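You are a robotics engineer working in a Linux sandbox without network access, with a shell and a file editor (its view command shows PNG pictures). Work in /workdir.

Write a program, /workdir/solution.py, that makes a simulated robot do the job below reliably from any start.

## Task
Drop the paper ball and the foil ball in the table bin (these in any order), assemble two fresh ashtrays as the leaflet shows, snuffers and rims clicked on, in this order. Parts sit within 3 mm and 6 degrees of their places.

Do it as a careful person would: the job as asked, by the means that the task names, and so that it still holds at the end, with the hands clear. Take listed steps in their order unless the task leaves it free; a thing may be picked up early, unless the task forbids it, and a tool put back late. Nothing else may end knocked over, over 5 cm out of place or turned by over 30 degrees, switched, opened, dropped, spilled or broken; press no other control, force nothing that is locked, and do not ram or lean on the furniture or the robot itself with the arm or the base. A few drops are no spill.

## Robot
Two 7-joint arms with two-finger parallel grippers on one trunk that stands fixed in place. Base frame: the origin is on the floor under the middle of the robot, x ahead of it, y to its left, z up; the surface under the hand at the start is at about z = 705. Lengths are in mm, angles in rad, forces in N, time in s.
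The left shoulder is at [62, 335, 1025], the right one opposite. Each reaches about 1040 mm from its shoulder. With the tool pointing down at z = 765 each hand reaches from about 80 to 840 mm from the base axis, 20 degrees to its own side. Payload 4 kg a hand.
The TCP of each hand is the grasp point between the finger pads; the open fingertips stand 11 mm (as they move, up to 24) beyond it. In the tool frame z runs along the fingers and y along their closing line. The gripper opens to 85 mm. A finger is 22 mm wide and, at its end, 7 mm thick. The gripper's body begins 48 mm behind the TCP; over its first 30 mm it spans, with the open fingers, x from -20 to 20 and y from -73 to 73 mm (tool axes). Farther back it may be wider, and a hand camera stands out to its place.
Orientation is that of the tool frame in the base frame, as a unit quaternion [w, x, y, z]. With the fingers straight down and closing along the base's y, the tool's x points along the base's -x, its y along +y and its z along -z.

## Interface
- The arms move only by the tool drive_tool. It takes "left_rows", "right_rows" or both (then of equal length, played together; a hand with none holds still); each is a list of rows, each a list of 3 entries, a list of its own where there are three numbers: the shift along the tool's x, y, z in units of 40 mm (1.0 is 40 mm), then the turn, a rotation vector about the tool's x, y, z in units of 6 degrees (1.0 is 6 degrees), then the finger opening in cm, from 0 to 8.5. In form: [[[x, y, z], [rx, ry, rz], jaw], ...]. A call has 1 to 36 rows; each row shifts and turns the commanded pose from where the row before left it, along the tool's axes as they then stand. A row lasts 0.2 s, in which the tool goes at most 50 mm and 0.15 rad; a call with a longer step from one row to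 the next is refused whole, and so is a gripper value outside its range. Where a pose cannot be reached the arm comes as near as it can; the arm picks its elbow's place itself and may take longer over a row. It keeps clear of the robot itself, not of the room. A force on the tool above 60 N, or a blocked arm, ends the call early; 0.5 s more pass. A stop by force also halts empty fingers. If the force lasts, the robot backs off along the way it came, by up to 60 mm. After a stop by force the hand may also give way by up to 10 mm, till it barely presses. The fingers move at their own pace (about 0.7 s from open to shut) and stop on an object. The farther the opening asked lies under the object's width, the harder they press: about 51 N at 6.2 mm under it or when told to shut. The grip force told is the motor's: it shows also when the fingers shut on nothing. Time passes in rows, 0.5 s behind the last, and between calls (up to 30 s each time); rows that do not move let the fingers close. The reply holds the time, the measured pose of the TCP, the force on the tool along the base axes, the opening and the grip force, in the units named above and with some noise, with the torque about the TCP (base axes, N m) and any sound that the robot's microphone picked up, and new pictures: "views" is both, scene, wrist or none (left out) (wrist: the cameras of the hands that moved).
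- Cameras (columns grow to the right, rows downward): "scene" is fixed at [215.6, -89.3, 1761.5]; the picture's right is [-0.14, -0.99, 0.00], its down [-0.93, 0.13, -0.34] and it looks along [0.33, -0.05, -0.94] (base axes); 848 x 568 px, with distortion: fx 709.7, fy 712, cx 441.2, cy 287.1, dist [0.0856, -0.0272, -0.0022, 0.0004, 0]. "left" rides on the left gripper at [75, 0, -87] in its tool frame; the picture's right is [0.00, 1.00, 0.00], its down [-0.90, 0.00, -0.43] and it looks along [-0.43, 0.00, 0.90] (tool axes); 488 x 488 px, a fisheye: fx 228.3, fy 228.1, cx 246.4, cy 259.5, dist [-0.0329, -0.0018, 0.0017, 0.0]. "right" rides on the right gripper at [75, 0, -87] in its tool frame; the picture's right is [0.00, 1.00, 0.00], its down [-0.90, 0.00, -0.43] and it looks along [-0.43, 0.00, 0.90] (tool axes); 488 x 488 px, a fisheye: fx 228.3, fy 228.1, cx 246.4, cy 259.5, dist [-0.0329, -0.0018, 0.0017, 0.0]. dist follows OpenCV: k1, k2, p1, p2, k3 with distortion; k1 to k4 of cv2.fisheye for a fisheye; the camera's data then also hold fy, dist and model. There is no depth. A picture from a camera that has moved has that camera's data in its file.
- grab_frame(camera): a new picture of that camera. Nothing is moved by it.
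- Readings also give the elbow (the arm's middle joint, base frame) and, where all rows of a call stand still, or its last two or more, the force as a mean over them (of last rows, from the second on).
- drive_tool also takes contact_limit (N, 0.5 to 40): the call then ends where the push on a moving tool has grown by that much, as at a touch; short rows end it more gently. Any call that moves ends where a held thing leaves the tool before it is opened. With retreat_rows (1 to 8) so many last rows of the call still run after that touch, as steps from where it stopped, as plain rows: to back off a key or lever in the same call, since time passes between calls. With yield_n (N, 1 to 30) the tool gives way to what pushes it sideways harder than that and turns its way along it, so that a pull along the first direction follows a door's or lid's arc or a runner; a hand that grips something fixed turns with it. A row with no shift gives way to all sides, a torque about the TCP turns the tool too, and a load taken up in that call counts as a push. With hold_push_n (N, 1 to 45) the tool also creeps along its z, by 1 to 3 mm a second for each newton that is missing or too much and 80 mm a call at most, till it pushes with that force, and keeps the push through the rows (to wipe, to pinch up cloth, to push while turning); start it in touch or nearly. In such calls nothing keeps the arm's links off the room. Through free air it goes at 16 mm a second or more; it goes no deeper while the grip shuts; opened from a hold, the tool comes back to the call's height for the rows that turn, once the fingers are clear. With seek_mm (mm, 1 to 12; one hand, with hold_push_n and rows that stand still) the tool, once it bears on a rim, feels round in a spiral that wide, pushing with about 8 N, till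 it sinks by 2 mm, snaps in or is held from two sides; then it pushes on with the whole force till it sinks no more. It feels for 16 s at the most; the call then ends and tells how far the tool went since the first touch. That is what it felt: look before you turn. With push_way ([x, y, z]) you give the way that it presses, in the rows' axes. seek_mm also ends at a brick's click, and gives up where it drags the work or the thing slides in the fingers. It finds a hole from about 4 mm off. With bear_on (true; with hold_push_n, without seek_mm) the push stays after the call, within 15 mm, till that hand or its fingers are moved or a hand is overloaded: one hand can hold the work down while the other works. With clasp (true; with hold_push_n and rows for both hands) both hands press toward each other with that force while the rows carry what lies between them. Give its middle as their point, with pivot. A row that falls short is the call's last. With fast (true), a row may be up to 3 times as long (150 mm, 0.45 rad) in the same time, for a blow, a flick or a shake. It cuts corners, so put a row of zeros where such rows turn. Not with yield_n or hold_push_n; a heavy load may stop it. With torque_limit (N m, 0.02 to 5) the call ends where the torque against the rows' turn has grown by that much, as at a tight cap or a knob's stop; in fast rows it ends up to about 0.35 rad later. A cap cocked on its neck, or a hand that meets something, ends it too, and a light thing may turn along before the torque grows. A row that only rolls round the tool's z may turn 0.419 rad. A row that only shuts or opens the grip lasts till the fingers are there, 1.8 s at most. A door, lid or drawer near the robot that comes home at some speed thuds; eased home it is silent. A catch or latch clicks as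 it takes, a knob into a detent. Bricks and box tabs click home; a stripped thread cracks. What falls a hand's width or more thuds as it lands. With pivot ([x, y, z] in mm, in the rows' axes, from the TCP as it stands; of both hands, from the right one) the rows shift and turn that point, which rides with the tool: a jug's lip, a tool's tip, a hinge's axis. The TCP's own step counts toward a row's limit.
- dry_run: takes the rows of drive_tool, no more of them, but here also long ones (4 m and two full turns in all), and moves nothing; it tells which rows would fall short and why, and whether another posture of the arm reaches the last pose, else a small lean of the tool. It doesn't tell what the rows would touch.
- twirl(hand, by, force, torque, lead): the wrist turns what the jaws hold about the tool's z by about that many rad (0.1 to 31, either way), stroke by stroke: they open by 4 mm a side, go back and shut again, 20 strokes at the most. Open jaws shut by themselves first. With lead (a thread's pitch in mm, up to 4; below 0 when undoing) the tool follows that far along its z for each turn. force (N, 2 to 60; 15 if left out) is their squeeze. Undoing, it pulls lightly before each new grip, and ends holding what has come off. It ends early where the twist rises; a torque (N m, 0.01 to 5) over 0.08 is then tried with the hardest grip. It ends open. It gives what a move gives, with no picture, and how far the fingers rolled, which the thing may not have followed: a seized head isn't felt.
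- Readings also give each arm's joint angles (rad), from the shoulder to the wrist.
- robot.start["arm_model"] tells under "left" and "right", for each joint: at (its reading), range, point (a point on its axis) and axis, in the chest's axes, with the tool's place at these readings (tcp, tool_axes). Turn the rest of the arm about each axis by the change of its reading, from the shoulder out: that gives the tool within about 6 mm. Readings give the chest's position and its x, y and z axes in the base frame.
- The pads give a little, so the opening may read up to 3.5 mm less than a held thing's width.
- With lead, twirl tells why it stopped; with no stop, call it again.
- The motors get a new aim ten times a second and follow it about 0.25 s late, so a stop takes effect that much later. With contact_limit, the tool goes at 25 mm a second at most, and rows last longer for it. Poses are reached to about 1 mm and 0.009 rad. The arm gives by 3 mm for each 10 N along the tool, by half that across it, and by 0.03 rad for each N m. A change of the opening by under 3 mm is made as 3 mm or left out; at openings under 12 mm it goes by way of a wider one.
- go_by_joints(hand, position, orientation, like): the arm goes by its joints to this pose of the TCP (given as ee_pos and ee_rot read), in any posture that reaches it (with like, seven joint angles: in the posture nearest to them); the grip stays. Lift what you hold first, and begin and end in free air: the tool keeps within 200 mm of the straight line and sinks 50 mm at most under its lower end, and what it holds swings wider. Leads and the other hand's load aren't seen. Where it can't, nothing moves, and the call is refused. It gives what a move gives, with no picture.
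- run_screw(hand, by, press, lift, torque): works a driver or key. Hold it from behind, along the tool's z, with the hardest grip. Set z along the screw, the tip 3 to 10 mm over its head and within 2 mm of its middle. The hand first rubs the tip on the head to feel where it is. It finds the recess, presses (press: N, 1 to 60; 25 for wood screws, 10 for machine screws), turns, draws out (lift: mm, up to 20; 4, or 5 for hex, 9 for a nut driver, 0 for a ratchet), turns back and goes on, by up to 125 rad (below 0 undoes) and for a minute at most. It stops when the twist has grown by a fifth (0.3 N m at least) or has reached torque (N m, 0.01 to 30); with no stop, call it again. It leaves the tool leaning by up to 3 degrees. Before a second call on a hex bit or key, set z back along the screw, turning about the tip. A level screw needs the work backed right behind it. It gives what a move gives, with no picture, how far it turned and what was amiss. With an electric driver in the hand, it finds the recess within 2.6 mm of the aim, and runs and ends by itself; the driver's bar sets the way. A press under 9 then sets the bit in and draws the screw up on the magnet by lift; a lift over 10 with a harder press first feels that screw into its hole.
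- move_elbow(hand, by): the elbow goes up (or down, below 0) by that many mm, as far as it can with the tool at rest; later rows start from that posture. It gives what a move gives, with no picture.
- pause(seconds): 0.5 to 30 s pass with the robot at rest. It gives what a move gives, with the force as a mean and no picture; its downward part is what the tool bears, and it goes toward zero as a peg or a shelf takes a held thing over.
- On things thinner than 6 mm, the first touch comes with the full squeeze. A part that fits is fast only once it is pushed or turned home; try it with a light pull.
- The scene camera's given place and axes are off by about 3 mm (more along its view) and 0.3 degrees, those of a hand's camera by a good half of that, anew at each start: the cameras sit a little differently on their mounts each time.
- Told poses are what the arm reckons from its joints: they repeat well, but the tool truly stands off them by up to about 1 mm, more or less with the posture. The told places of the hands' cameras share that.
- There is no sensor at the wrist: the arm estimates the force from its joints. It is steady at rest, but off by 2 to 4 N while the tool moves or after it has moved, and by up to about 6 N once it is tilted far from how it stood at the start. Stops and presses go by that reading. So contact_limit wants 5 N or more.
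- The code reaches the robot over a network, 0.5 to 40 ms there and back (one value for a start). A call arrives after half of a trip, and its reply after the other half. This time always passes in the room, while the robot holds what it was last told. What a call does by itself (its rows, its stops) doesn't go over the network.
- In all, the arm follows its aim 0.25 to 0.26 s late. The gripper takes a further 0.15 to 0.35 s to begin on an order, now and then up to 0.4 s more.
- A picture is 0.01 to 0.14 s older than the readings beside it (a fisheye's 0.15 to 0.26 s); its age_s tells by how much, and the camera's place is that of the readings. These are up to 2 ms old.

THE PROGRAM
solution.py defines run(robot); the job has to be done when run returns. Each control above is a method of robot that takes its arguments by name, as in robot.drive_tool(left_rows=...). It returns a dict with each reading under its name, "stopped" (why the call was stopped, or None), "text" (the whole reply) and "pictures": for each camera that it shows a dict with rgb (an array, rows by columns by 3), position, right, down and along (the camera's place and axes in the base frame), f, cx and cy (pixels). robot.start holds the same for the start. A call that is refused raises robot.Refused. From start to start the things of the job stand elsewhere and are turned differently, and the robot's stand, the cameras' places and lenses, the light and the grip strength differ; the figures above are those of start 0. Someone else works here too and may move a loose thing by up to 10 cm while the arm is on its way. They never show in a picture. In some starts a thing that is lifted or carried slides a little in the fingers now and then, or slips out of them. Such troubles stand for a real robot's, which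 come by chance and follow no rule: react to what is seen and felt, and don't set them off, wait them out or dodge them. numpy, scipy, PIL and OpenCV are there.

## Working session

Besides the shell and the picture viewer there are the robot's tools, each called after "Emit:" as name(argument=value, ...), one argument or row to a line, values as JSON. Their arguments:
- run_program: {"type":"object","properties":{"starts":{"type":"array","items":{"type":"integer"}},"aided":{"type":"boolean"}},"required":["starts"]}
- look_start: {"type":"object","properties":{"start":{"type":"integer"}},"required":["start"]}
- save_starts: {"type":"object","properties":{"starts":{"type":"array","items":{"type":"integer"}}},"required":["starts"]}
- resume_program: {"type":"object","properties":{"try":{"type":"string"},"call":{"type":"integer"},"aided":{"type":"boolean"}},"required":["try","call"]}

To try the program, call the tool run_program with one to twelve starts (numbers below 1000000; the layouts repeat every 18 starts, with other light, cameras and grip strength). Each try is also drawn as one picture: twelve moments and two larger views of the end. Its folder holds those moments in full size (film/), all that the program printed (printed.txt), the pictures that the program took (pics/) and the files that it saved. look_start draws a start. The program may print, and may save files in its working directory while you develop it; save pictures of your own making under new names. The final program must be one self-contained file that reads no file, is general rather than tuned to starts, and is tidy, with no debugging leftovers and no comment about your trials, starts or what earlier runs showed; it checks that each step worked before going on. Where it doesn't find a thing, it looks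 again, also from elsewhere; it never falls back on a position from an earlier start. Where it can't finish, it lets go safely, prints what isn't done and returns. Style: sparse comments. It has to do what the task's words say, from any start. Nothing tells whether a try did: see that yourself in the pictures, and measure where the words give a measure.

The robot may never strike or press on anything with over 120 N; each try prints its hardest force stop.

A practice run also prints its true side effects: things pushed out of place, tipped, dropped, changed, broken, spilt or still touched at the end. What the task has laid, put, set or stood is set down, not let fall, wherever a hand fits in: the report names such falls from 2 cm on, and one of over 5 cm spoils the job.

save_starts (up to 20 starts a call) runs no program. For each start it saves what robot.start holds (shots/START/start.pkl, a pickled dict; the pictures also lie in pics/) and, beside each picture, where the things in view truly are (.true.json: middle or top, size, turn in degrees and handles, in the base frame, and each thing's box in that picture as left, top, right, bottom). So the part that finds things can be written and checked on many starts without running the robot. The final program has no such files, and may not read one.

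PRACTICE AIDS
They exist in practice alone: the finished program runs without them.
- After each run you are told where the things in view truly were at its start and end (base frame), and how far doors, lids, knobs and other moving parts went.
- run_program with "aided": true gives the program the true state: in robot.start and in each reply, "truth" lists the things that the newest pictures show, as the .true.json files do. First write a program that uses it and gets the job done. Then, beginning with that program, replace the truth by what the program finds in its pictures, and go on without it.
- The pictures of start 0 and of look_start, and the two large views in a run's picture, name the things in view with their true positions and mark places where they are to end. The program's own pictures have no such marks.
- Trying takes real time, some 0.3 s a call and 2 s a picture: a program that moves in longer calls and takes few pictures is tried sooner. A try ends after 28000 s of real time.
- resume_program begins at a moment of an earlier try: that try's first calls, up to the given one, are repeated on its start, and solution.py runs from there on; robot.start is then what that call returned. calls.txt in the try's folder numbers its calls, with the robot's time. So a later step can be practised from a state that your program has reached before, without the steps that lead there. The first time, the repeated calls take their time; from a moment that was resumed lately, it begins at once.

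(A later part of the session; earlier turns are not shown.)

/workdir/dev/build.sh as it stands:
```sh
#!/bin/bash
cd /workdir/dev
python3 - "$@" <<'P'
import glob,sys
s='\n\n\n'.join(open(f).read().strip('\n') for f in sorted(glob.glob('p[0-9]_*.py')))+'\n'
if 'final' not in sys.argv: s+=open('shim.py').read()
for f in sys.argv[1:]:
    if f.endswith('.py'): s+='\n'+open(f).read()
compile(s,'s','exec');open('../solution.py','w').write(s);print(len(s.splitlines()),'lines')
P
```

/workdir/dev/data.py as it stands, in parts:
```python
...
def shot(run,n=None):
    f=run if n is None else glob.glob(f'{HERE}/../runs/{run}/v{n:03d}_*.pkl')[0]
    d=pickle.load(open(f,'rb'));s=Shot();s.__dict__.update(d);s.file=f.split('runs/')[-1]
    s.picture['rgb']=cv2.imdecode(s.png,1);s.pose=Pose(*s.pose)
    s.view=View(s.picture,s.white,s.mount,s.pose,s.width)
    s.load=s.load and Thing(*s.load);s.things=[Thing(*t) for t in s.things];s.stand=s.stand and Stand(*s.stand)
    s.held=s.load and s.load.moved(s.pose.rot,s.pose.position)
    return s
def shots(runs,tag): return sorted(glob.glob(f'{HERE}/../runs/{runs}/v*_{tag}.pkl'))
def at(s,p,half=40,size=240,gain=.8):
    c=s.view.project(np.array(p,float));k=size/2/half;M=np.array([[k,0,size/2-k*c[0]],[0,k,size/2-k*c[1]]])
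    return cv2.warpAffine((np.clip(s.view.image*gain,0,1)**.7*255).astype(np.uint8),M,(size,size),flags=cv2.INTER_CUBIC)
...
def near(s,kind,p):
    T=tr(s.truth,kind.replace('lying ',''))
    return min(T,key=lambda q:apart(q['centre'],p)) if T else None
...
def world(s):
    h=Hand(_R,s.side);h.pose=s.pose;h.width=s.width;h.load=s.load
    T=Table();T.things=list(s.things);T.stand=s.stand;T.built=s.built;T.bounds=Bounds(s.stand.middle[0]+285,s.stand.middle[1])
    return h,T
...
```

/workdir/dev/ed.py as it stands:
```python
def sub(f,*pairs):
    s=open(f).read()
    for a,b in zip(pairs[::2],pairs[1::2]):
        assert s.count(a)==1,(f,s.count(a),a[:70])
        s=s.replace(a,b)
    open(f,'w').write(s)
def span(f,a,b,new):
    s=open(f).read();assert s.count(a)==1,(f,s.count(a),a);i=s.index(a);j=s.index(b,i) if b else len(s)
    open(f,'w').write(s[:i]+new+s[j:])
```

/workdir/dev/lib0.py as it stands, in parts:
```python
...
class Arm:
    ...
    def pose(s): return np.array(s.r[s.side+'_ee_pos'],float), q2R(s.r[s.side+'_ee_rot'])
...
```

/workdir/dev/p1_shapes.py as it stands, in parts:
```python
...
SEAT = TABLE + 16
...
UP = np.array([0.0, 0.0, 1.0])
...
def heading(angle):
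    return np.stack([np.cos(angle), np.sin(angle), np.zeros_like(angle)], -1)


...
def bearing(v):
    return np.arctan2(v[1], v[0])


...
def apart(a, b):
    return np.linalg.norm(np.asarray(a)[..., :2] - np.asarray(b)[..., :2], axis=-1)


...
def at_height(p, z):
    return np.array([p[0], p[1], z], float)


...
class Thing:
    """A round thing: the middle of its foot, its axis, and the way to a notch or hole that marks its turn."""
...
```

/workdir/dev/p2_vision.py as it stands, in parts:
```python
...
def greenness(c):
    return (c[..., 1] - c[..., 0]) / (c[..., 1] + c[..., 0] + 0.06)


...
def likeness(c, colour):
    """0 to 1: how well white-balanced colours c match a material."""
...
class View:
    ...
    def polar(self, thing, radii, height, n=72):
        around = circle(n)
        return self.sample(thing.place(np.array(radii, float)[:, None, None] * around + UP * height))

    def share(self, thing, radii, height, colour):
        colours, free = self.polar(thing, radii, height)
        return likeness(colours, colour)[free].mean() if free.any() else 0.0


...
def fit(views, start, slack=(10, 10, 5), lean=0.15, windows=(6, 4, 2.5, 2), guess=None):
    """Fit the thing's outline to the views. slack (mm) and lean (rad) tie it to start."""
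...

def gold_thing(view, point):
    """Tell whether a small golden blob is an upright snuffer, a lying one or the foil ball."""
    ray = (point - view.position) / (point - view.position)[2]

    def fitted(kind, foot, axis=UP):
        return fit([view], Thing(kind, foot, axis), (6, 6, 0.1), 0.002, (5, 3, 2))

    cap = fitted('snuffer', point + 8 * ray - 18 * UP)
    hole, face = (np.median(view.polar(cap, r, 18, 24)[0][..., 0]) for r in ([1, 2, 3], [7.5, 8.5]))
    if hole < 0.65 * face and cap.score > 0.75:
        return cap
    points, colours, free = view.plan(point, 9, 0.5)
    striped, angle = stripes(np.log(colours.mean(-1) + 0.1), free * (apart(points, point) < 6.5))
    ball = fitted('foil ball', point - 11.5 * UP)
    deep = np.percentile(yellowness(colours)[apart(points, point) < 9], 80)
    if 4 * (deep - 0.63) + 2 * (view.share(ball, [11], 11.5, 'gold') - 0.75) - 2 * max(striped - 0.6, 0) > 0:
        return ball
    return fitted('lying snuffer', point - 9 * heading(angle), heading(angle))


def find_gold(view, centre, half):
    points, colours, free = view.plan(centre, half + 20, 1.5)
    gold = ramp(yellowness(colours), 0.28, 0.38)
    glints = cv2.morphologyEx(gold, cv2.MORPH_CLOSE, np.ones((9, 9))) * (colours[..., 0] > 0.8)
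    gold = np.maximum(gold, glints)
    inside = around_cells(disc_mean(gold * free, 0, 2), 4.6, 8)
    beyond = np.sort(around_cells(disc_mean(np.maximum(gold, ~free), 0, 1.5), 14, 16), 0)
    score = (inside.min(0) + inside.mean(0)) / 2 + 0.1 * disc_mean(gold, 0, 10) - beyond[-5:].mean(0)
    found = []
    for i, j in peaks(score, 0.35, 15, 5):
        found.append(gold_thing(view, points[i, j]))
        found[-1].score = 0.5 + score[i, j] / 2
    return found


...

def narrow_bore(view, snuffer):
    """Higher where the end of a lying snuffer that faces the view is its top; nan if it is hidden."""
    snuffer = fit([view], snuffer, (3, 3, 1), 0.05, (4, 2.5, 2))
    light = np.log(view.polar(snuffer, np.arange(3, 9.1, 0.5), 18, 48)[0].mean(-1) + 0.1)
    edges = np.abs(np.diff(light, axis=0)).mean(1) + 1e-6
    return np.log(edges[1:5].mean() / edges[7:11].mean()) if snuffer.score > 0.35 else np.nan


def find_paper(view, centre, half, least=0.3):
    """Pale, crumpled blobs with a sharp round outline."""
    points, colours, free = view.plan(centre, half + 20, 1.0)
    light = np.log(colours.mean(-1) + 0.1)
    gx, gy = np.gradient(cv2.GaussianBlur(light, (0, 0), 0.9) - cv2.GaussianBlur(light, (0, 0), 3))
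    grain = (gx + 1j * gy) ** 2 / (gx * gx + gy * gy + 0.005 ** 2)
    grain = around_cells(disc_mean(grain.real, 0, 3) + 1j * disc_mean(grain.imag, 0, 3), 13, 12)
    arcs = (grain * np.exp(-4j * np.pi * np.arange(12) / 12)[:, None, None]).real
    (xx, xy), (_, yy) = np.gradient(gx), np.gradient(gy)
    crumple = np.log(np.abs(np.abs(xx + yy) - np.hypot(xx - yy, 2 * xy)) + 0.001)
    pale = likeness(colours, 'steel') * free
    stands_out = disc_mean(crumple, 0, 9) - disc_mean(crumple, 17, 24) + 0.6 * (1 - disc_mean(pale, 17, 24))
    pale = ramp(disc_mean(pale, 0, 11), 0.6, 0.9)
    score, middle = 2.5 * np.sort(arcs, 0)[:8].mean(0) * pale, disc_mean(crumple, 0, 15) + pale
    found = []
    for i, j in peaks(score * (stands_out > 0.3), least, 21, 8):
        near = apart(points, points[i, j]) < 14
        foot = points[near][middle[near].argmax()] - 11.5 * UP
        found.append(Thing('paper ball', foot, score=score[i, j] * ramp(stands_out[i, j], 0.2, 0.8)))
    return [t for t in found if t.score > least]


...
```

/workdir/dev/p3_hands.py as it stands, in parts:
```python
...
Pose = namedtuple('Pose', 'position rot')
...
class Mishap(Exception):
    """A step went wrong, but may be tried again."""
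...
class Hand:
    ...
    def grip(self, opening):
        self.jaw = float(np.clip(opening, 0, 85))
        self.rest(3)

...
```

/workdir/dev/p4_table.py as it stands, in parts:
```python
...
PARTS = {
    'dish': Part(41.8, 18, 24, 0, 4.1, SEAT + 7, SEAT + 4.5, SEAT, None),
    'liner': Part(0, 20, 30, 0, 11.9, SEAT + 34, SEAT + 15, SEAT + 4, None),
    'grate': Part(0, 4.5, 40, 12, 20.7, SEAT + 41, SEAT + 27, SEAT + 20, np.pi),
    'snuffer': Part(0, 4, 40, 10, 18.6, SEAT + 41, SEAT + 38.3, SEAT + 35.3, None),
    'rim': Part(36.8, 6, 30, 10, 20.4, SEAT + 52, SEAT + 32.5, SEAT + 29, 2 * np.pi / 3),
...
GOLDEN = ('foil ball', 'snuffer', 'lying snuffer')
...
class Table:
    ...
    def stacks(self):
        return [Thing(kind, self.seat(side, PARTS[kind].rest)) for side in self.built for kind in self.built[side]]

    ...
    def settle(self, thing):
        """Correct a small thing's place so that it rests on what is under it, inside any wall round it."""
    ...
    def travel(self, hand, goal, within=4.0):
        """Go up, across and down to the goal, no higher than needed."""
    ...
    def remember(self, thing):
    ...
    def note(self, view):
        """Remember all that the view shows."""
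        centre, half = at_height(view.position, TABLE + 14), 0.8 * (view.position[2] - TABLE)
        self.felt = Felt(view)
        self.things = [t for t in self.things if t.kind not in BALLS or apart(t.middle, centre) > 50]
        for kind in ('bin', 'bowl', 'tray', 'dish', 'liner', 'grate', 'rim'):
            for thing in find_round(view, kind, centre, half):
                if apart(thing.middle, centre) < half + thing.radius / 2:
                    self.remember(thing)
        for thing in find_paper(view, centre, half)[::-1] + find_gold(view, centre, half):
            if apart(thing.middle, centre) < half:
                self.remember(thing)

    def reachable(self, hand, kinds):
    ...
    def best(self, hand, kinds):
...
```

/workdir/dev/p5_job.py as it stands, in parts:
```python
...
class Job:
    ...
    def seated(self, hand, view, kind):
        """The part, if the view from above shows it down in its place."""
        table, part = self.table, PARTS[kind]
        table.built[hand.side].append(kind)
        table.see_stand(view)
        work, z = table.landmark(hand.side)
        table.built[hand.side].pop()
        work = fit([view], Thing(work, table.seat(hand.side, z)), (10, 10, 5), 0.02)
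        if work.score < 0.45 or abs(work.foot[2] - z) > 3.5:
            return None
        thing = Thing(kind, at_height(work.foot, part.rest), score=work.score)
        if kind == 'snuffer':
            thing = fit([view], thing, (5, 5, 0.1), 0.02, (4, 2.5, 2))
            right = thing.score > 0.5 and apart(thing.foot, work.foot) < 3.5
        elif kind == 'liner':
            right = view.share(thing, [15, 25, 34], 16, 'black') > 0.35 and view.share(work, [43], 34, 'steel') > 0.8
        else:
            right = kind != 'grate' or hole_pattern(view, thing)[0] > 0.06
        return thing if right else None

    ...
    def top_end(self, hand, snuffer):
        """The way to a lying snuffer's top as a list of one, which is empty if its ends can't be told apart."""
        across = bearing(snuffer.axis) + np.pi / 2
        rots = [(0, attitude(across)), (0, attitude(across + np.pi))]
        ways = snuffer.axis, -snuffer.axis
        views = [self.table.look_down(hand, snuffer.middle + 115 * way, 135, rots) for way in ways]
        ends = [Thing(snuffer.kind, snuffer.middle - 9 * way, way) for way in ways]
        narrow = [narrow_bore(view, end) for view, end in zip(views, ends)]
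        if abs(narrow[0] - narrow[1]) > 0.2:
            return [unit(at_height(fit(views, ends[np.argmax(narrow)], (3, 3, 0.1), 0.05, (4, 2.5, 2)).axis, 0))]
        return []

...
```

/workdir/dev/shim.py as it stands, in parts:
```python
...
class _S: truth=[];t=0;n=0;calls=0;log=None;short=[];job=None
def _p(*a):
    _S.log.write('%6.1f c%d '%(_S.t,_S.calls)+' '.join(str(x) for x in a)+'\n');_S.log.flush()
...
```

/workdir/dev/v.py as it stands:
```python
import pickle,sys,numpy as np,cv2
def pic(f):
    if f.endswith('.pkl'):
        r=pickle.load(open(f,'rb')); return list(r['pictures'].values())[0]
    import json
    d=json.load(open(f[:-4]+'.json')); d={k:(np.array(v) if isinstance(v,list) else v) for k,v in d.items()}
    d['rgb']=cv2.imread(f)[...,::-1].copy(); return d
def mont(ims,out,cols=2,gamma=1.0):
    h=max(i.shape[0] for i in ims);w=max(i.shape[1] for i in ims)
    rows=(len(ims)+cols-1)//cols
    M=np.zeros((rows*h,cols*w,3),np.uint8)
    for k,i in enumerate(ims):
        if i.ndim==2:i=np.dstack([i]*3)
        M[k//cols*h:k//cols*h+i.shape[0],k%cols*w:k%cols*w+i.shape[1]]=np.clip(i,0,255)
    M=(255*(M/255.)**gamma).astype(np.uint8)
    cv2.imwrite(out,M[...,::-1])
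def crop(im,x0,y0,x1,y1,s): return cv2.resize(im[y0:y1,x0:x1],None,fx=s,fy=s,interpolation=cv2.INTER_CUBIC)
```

View /workdir/view/b.png

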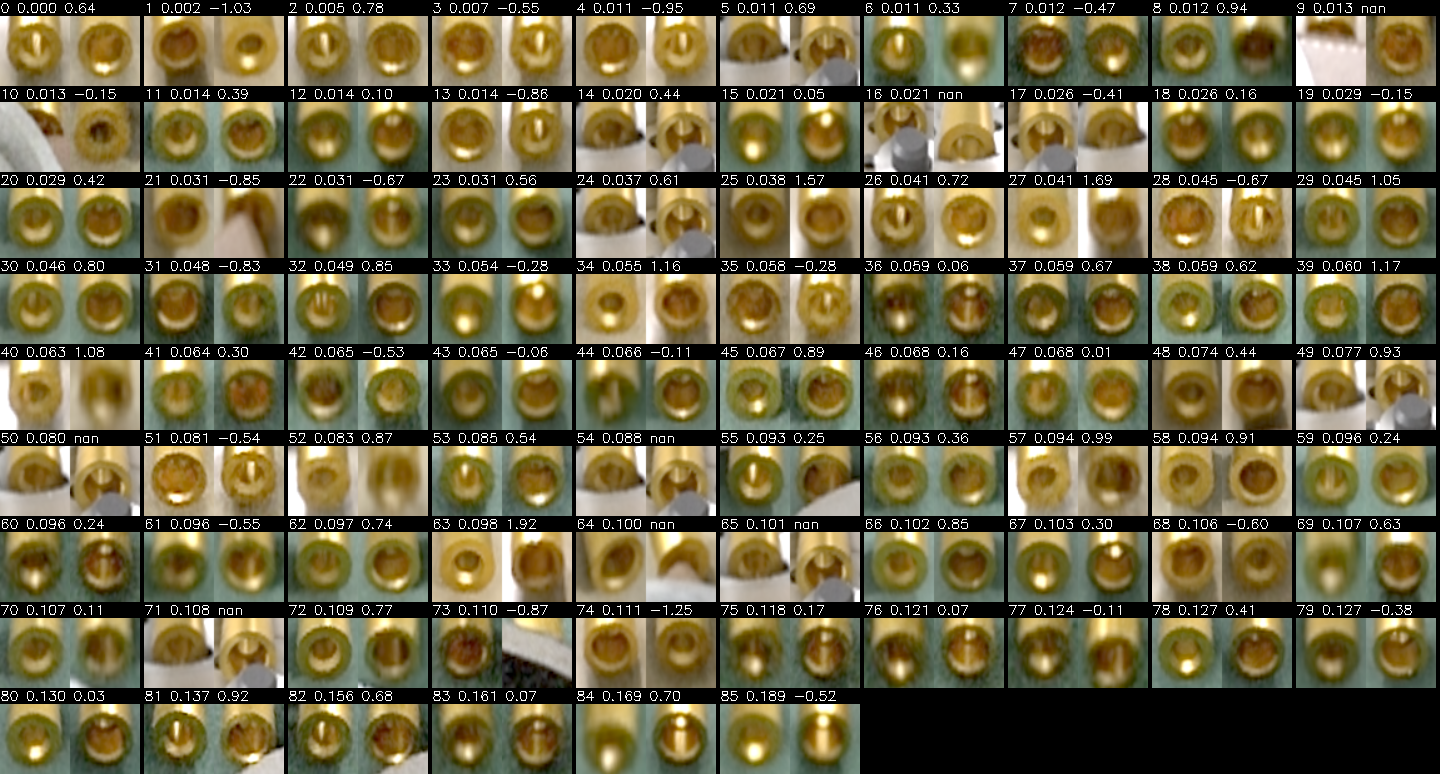

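```bash
cd /workdir/dev; cat > t_a.py <<'E'
from data import *
R=pickle.load(open('/tmp/endsR.pkl','rb'))
right={1,3,4,7,10,13,16,17,18,28,31,35,42,51,68,73,74};skip={21,64,9,10,73}
D=[(k,b,a) if k in right else (k,a,b) for k,(d,a,b) in enumerate(R) if k not in skip]
red=lambda d:-greenness(d['polar'])
def lr(d):p=d['polar']+.01;return np.log(p[...,0]/p[...,1])
Fs={'old':lambda d:d['old'],
'red5-6.5':lambda d:-red(d)[10:14].mean(),
'red0-6.5':lambda d:-red(d)[2:14].mean(),
'red4-6':lambda d:-red(d)[8:13].mean(),
'red5-6.5-face':lambda d:red(d)[16:19].mean()-red(d)[10:14].mean(),
'lr5-6.5':lambda d:-lr(d)[10:14].mean(),
'lr3-6.5':lambda d:-lr(d)[6:14].mean(),
'lr3-6.5-face':lambda d:lr(d)[16:19].mean()-lr(d)[6:14].mean(),
'lr4-6.5-.5face':lambda d:.5*lr(d)[16:19].mean()-lr(d)[8:14].mean(),
'mix':lambda d:-lr(d)[8:14].mean()+.05*d['old'],
}
for n,f in Fs.items():
    v=np.array([f(a)-f(b) for k,a,b in D]);o=np.argsort(v)[:8]
    print(n,'med %.3f'%np.nanmedian(v),[(D[i][0],round(float(v[i]),3)) for i in o])
for k in skip:print(k,[round(float(Fs['lr3-6.5'](d)),3) for d in R[k][1:]],[round(d['score'],2) for d in R[k][1:]],R[k][1]['file'])
print(np.percentile([d['el'] for r in R for d in r[1:]],[0,50,80,90,100]),sorted(round(float(min(a['score'],b['score'])),2) for k,a,b in D)[:20])
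E
python3 t_a.py
```

```text
old med 0.546 [(22, -0.673), (61, -0.552), (85, -0.517), (79, -0.384), (33, -0.278), (18, -0.164), (19, -0.151), (44, -0.113)]
red5-6.5 med 0.082 [(16, -0.061), (49, -0.015), (6, -0.002), (17, 0.004), (5, 0.005), (14, 0.007), (52, 0.02), (40, 0.022)]
red0-6.5 med 0.076 [(16, -0.089), (49, -0.041), (14, -0.009), (52, -0.007), (50, -0.004), (6, -0.001), (76, -0.0), (40, 0.001)]
red4-6 med 0.095 [(16, -0.065), (49, -0.028), (6, 0.002), (52, 0.006), (5, 0.008), (17, 0.011), (14, 0.012), (40, 0.017)]
red5-6.5-face med 0.062 [(16, -0.026), (51, -0.02), (35, 0.008), (52, 0.012), (31, 0.014), (6, 0.015), (40, 0.017), (28, 0.019)]
lr5-6.5 med 0.202 [(16, -0.116), (49, -0.018), (6, -0.002), (5, 0.013), (17, 0.013), (14, 0.02), (22, 0.049), (24, 0.055)]
lr3-6.5 med 0.207 [(16, -0.137), (49, -0.076), (5, 0.004), (6, 0.006), (52, 0.011), (14, 0.012), (17, 0.034), (40, 0.046)]
lr3-6.5-face med 0.148 [(16, -0.077), (52, -0.01), (49, 0.008), (36, 0.028), (40, 0.029), (31, 0.034), (6, 0.044), (51, 0.05)]
lr4-6.5-.5face med 0.190 [(16, -0.093), (49, -0.006), (52, 0.02), (6, 0.025), (5, 0.047), (40, 0.056), (14, 0.057), (17, 0.058)]
mix med 0.247 [(49, -0.001), (6, 0.022), (17, 0.045), (14, 0.049), (5, 0.051), (22, 0.051), (52, 0.074), (24, 0.103)]
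64 [-0.523, -0.441] [np.float64(0.57), np.float64(0.15)] 009_start47/v050_top_end.pkl
73 [-0.834, -0.122] [np.float64(0.95), np.float64(0.52)] 016_start74/v068_top_end.pkl
21 [-0.673, -0.499] [np.float64(0.57), np.float64(0.45)] 011_start47/v053_top_end.pkl
9 [-0.154, -0.677] [np.float64(0.32), np.float64(0.42)] 014_start61/v079_top_end.pkl
10 [-0.172, -0.494] [np.float64(0.42), np.float64(0.57)] 011_start44/v055_top_end.pkl
[35.87 46.41 48.18 53.97 62.04] [0.28, 0.3, 0.3, 0.3, 0.34, 0.37, 0.47, 0.47, 0.47, 0.5, 0.55, 0.6, 0.6, 0.6, 0.62, 0.62, 0.62, 0.62, 0.62, 0.62]
```

```bash
cd /workdir/dev; python3 - <<'E'
from ed import *
span('p2_vision.py',"def narrow_bore(","def find_paper(",'''def narrow_bore(view, snuffer):
    """Higher where the end of a lying snuffer that faces the view is its top; nan if it is hidden."""
    snuffer = fit([view], snuffer, (3, 3, 1), 0.05, (4, 2.5, 2))
    if snuffer.score < 0.35 or view.share(snuffer, [2, 4, 6], 18, 'gold') < 0.75:
        return np.nan
    colours = view.polar(snuffer, np.arange(3, 9.1, 0.5), 18, 48)[0]
    edges = np.abs(np.diff(np.log(colours.mean(-1) + 0.1), axis=0)).mean(1) + 1e-6
    red, green, _ = np.log(colours[3:8] + 0.01).mean((0, 1))  # a bore in brass looks redder than its face
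    return 0.05 * np.log(edges[1:5].mean() / edges[7:11].mean()) + green - red


''')
sub('p5_job.py',"narrow[1]) > 0.2:","narrow[1]) > 0.04:")
E
cat > t_a.py <<'E'
from data import *
R=pickle.load(open('/tmp/endsR.pkl','rb'))
print([(k,[round(float(likeness(d['polar'][[4,8,12]],'gold').mean()),2) for d in r[1:]]) for k,r in enumerate(R) if min(likeness(d['polar'][[4,8,12]],'gold').mean() for d in r[1:])<.9])
ims=[]
for run,t0,p in (('016_start72',578,[434,286,726]),('016_start84',370,[403,-75,754]),('016_start89',444,[537,-116,753])):
    S=[s for s in map(shot,shots(run,'locate')) if s.t>t0];S.sort(key=lambda s:apart(s.view.position,p))
    for s in S[:2]:
        ims.append(at(s,p,45,230));v=s.view;c=at_height(v.position,719)
        print(s.file,round(apart(v.position,p)),[(t.kind,t.middle,round(float(t.score),2)) for t in find_gold(v,c,150) if apart(t.middle,p)<60])
mont(ims,'../view/b.png',6)
E
python3 t_a.py
```

```text
[(5, [0.88, 0.85]), (9, [0.04, 1.0]), (10, [0.13, 1.0]), (14, [0.87, 0.85]), (16, [0.27, 1.0]), (17, [0.86, 0.86]), (21, [1.0, 0.53]), (24, [0.86, 0.85]), (49, [0.93, 0.6]), (50, [0.85, 0.89]), (54, [0.84, 0.89]), (55, [0.96, 0.88]), (64, [0.98, 0.56]), (65, [0.88, 0.91]), (71, [0.87, 0.9]), (73, [0.97, 0.01])]
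016_start72/v095_locate.pkl 5 [('foil ball', array([435.43, 283.24, 719.  ]), 1.02)]
016_start72/v078_locate.pkl 5 [('foil ball', array([435.75, 282.97, 719.  ]), 1.02)]
016_start84/v078_locate.pkl 7 [('foil ball', array([404.31, -71.73, 719.  ]), 1.02)]
016_start84/v077_locate.pkl 8 [('foil ball', array([400.11, -75.96, 719.  ]), 1.0)]
016_start89/v059_locate.pkl 2 [('foil ball', array([ 536.77, -115.3 ,  719.01]), 0.95), ('lying snuffer', array([492.04, -97.51, 719.  ]), 0.69)]
016_start89/v083_locate.pkl 4 [('foil ball', array([ 534.97, -114.56,  719.01]), 0.92), ('lying snuffer', array([491.66, -97.65, 719.  ]), 0.68)]
```

View /workdir/view/b.png

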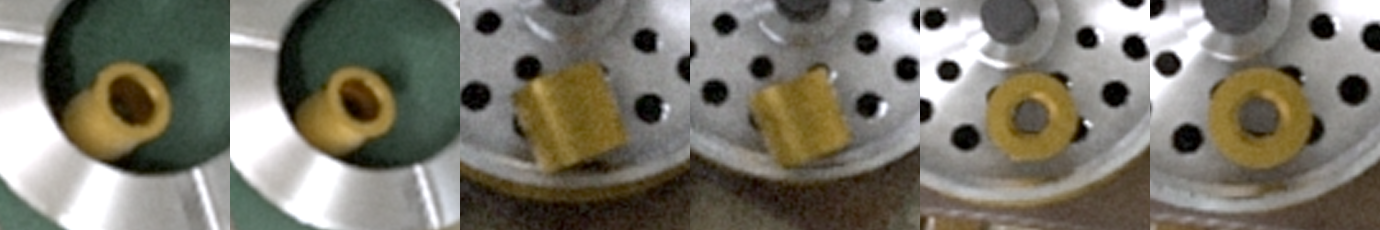

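```bash
cd /workdir/runs; f(){ awk -v a=$2 -v b=$3 '$1>=a&&$1<=b' 016_start$1/log.txt | grep -v " look " | cut -c1-165; }; f 85 138 262 | awk '/feel True/{n++; if(n>3&&n<13)next} {print}'; echo; f 77 378 432 | grep -v "grip\|choose"
```

```text
 138.9 c88 measured dish [ 481.5 -291.3  730. ] tilt 0.0 sc 0.87 ERR [-2.5 -0.3 -0. ] true tilt 0 yaw -91.0
 144.4 c92  feel False [ 467.3 -252.7  753.8] left [ 0.1 -0.7 -0.9] F [ 0.8 -0.2  0.4] None
 146.1 c93  grip 0.0 4.5 40.3
 146.8 c94 MISHAP the dish slipped out
 147.3 c95 STOP stopped in row 1 (right hand): the held thing left the tool; the commanded pose is now the measured one
 152.0 c99 located dish [ 480.6 -287.1  730.2] tilt 2.4 sc 0.93 ERR [-2.4 -1.1  0.2] true tilt 0 yaw -92.0
 154.5 c102 measured dish [ 480.6 -287.1  730. ] tilt 0.0 sc 0.90 ERR [-2.4 -1.1 -0. ] true tilt 0 yaw -92.0
 158.4 c104  feel False [ 495.3 -326.5  754.4] left [ 0.4 -0.2 -0.3] F [0.3 0.  1.5] None
 160.1 c105  grip 0.0 4.0 40.5
 164.8 c109 load [ -0.6  41.8 -43.3] [-0.  0.] dish [ 563.6 -251.   785.5] tilt 0.3 sc 1.00 ERR [-1.4 -1.   0.5] true tilt 1 yaw -1.0
 164.8 c109 seat [ 571.2 -157.1  720.4] loadx -8 [ 0.   0.6 -0.6] angle -90.1
 170.6 c114  feel True [ 611.2 -142.1  771.3] left [ 0.9  0.2 15. ] F [-1.2 -0.1  1.3] foot 728.1
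 174.3 c118  feel True [ 611.7 -142.2  771.1] left [ 0.2  0.1 14.8] F [-1.  -1.1  0.5] foot 728.0
 178.3 c122  feel True [ 610.6 -141.6  771.1] left [ 0.9 -0.3 14.8] F [ 2.1 -1.1  1.1] foot 727.9
 215.3 c162  feel True [ 611.2 -143.4  770.7] left [-0.2  0.8 14.4] F [ 0.3 -0.4  0.2] foot 727.7
 215.3 c162 MISHAP the dish does not go into its place
 217.7 c164  choose look_down cost 11.0 [ 600.3 -237.7  814.3] [ -0.   0.   0. 110.]
 220.1 c167 load [ -0.1  41.7 -47.8] [-1.3  0. ] dish [ 560.6 -252.   782.8] tilt 1.4 sc 0.64 ERR [-1.4 -1.   2.8] true tilt 0 yaw 0.0
 220.1 c167 seat [ 570.9 -158.4  720.3] loadx -11 [ 0.   0.7 -0.7] angle -90.2
 226.3 c172  feel True [ 610.6 -143.   771.3] left [ 0.9 -0.  10.5] F [ 0.5 -1.   1. ] foot 723.7
 227.8 c173  grip 12.0 12.0 0.1
 233.7 c177 seated dish [ 569.8 -158.5  738. ] tilt 0.0 sc 1.00 ERR [-2.2 -1.5 -0. ] true tilt 0 yaw 1.0
 236.3 c178 DONE right dish cpu 14 
 239.5 c181 located dish [521.5  88.  729.7] tilt 0.5 sc 0.99 ERR [-0.5  0.  -0.3] true tilt 0 yaw -95.0
 241.9 c184 measured dish [521.5  88.  730. ] tilt 0.0 sc 0.99 ERR [-0.5 -0.  -0. ] true tilt 0 yaw -95.0
 245.8 c186  feel False [535.7 127.9 754.3] left [-0.1  0.6 -0.4] F [-0.7 -0.6  0.8] None
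 247.3 c187  grip 0.0 4.0 40.6
 252.1 c191 load [  1.4 -41.8 -43.9] [-1.4 -0. ] dish [560.5  46.  760.1] tilt 1.1 sc 0.55 ERR [-0.5  0.   4.1] true tilt 1 yaw 177.0
 252.1 c191 seat [572.2 -45.4 720.8] loadx -12 [-0.  -0.6 -0.2] angle -90.4
 258.7 c196  feel True [612.2 -59.9 769.6] left [ 0.6 -0.4 12.7] F [-0.1  0.4 -0.2] foot 725.6

 381.1 c260 load [ -1.   -0.  -27.3] [-0.4  0. ] grate [563.   40.3 777. ] tilt 0.5 sc 0.89 yaw -89.9 ERR [-1.   1.3  1. ] true tilt 1 yaw -85.0
 381.1 c260 seat [571.3 -43.7 721. ] loadx -8 [ 0.  -0.7  0. ] angle -89.7
 388.9 c265  feel True [572.5 -44.9 769.1] left [ 1.  -0.   8.8] F [-1.6  0.  -0.5] foot 741.8
 395.1 c270 seated grate [571.2 -43.7 748. ] tilt 0.0 sc 0.99 ERR [-0.8  1.3 -0. ] true tilt 0 yaw -85.0
 399.6 c272  feel False [570.8 -44.2 768.9] left [-0.4 -0.5 -0.4] F [-0.1  0.3  0.9] None
 405.0 c276 aligned False grate [571.2 -43.7 748. ] tilt 0.0 sc 0.99 yaw -85.2 ERR [-0.8  1.3 -0. ] true tilt 0 yaw -85.0
 408.7 c279 seated grate [571.4 -44.  748. ] tilt 0.0 sc 0.98 ERR [ 0.4  1.  -0. ] true tilt 0 yaw -86.0
 413.1 c281  feel False [570.8 -43.6 769.5] left [-0.6  0.4  0.2] F [-1.1 -0.7  0.9] None
 418.2 c285 aligned False grate [571.4 -44.  748. ] tilt 0.0 sc 0.98 yaw -85.8 ERR [ 0.4  1.  -0. ] true tilt 0 yaw -86.0
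 421.9 c288 seated grate [571.5 -44.3 748. ] tilt 0.0 sc 0.98 ERR [-0.5  1.7 -0. ] true tilt 0 yaw -90.0
 421.9 c288 aligned True grate [571.5 -44.3 748. ] tilt 0.0 sc 0.98 yaw -89.8 ERR [-0.5  1.7 -0. ] true tilt 0 yaw -90.0
 424.7 c289 DONE left grate cpu 26 
 428.6 c292 located snuffer [ 632.  -358.1  718. ] tilt 0.0 sc 0.97 ERR [-1.  -0.1 -4. ] true tilt 0 yaw -22.0
 430.9 c295 measured snuffer [ 631.9 -357.8  722. ] tilt 0.0 sc 1.00 ERR [-1.1  0.2  0. ] true tilt 0 yaw -22.0
```

```bash
cd /workdir/dev; python3 - <<'E'
from ed import *
sub('p2_vision.py',"""def gold_thing(view, point):
    \"\"\"Tell whether a small golden blob is an upright snuffer, a lying one or the foil ball.\"\"\"
""","""def gold_thing(view, point, foil):
    \"\"\"Tell whether a small golden blob is an upright snuffer, a lying one or, if that may be, the foil ball.\"\"\"
""","""    if 4 * (deep - 0.63) + 2 * (view.share(ball, [11], 11.5, 'gold') - 0.75) - 2 * max(striped - 0.6, 0) > 0:
""","""    if foil and 2 * (deep - 0.63) + view.share(ball, [11], 11.5, 'gold') - 0.75 > max(striped - 0.6, 0):
""","def find_gold(view, centre, half):","def find_gold(view, centre, half, foil=True):","gold_thing(view, points[i, j]))","gold_thing(view, points[i, j], foil))",
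"""        found[-1].score = 0.5 + score[i, j] / 2
    return found
""","""        found[-1].score = 0.5 + score[i, j] / 2
    return [t for t in found if apart(t.middle, centre) < half]
""")
sub('p4_table.py',"""        for thing in find_paper(view, centre, half)[::-1] + find_gold(view, centre, half):
            if apart(thing.middle, centre) < half:
                self.remember(thing)
""","""        for thing in self.small_things(view, centre, half):
            if apart(thing.middle, centre) < half:
                self.remember(thing)

    def small_things(self, view, centre, half):
        if not self.stacks():
            return find_paper(view, centre, half)[::-1] + find_gold(view, centre, half)
        found = find_gold(view, centre, half, foil=False)
        for side, built in self.built.items():
            if built[-1:] == ['grate']:
                seat = self.seat(side, SEAT + 28)
                found = [t for t in found if apart(t.middle, seat) > 52] + find_gold(view, seat, 36, foil=False)
        return found
""")
E
cat > t_a.py <<'E'
from data import *
for run,t0,p in (('016_start72',578,[434,286,726]),('016_start84',370,[403,-75,754]),('016_start89',444,[537,-116,753])):
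    S=[s for s in map(shot,shots(run,'locate')) if s.t>t0];S.sort(key=lambda s:apart(s.view.position,p))
    for s in S[:4]:
        h,T=world(s);T.things=[t for t in T.things if t.kind not in GOLDEN];T.note(s.view)
        print(s.file,round(apart(s.view.position,p)),[(t.kind,T.settle(t).middle-p,round(np.degrees(bearing(t.axis))),round(float(t.score),2)) for t in T.things if t.kind in GOLDEN and apart(t.middle,p)<60])
E
python3 t_a.py
cat > x_snuf.py <<'E'
class _X: rng=None;n={}
_pp=Job.place_part
def _pp2(J,h):
    if _X.rng is None:_X.rng=np.random.default_rng(int(h.robot.start['pictures']['left']['rgb'].sum()))
    key=(h.side,h.load.kind);R=_X.rng
    if key[1]=='snuffer' and _X.n.get(key,0)<2:
        _X.n[key]=_X.n.get(key,0)+1;rim=J.table.best(h,['rim']);w=R.choice(['rim','stack','near']);way=heading(R.uniform(0,6.3))
        seat=J.table.seat(h.side,772)
        p={'rim':rim.foot+25*UP+R.uniform(5,30)*way,'stack':seat+R.uniform(8,28)*way,'near':seat+R.uniform(58,85)*heading(h.sign*R.uniform(0.9,1.9))}[w]
        J.table.travel(h,Pose(p-h.pose.rot@h.load.foot,h.pose.rot))
        _p('INJECT special',w);_S.short.append('%.0f DROP %s'%(_S.t,w))
        h.grip(30);raise Mishap('the x')
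    return _pp(J,h)
Job.place_part=_pp2
E
./build.sh x_snuf.py
```

```text
016_start72/v095_locate.pkl 5 [('lying snuffer', array([ 2.77, -5.46, -3.2 ]), 14, 1.02)]
016_start72/v078_locate.pkl 5 [('lying snuffer', array([ 3.75, -4.54, -3.2 ]), 19, 1.02)]
016_start72/v074_locate.pkl 28 [('lying snuffer', array([ 2.45,  0.04, -3.2 ]), 14, 0.99)]
016_start72/v072_locate.pkl 29 [('lying snuffer', array([ 1.41, -3.38, -3.2 ]), 25, 1.03)]
016_start84/v078_locate.pkl 7 [('lying snuffer', array([-0.85,  0.21, -0.2 ]), 48, 0.8)]
016_start84/v077_locate.pkl 8 [('lying snuffer', array([-1.38,  0.1 , -0.2 ]), 49, 0.97)]
016_start84/v056_locate.pkl 12 [('lying snuffer', array([-1.26, -0.16, -0.2 ]), 47, 1.0)]
016_start84/v054_locate.pkl 14 [('lying snuffer', array([-1.38,  0.34, -0.2 ]), 47, 0.98)]
016_start89/v059_locate.pkl 2 [('lying snuffer', array([-44.96,  18.49, -38.2 ]), 2, 0.69), ('snuffer', array([-0.6 ,  0.87,  0.  ]), 103, 0.94)]
016_start89/v083_locate.pkl 4 [('lying snuffer', array([-45.34,  18.35, -38.2 ]), 2, 0.68), ('lying snuffer', array([-0.71,  0.57,  0.8 ]), 51, 0.98)]
016_start89/v062_locate.pkl 12 [('snuffer', array([-0.73,  0.54,  0.  ]), 27, 1.0)]
016_start89/v082_locate.pkl 15 [('lying snuffer', array([0.83, 0.86, 0.8 ]), 51, 0.93)]
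1603 lines
```

```bash
cd /workdir/dev; cat > t_a.py <<'E'
from data import *
R=[]
for f in shots('01*','fit_part')+shots('01*','finish_part'):
    s=shot(f)
    if len(s.built[s.side])!=3: continue
    h,T=world(s);q=near(s,'snuffer',s.view.position);on=q is not None and apart(q['centre'],T.seat(s.side))<5
    J=Job.__new__(Job);J.table=T
    t=fit([s.view],Thing('snuffer',T.seat(s.side,PARTS['snuffer'].rest)),(5,5,.1),.02,(4,2.5,2))
    R.append((bool(on),round(float(s.view.share(t,[6,7.5],18,'gold')),2),round(float(t.score),2),J.seated(h,s.view,'snuffer') is not None))
R.sort();print(len(R),R[:22],sorted(r[2] for r in R if r[0])[:6])
E
python3 t_a.py
```

```text
62 [(False, 0.0, 0.0, False), (False, 0.0, 0.0, False), (True, 1.0, 0.57, True), (True, 1.0, 0.65, True), (True, 1.0, 0.65, True), (True, 1.0, 0.68, True), (True, 1.0, 0.7, True), (True, 1.0, 0.7, True), (True, 1.0, 0.7, True), (True, 1.0, 0.7, True), (True, 1.0, 0.7, True), (True, 1.0, 0.72, True), (True, 1.0, 0.72, True), (True, 1.0, 0.72, True), (True, 1.0, 0.72, True), (True, 1.0, 0.72, True), (True, 1.0, 0.75, True), (True, 1.0, 0.75, True), (True, 1.0, 0.75, True), (True, 1.0, 0.75, True), (True, 1.0, 0.75, True), (True, 1.0, 0.78, True)] [0.57, 0.65, 0.65, 0.68, 0.7, 0.7]
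```

```bash
cd /workdir/dev; python3 - <<'E'
from ed import *
sub('p5_job.py',"right = thing.score > 0.5 and apart(thing.foot, work.foot) < 3.5","right = view.share(thing, [6, 7.5], 18, 'gold') > 0.85 and apart(thing.foot, work.foot) < 3.5")
E
./build.sh x_snuf.py
```

```text
1603 lines
```

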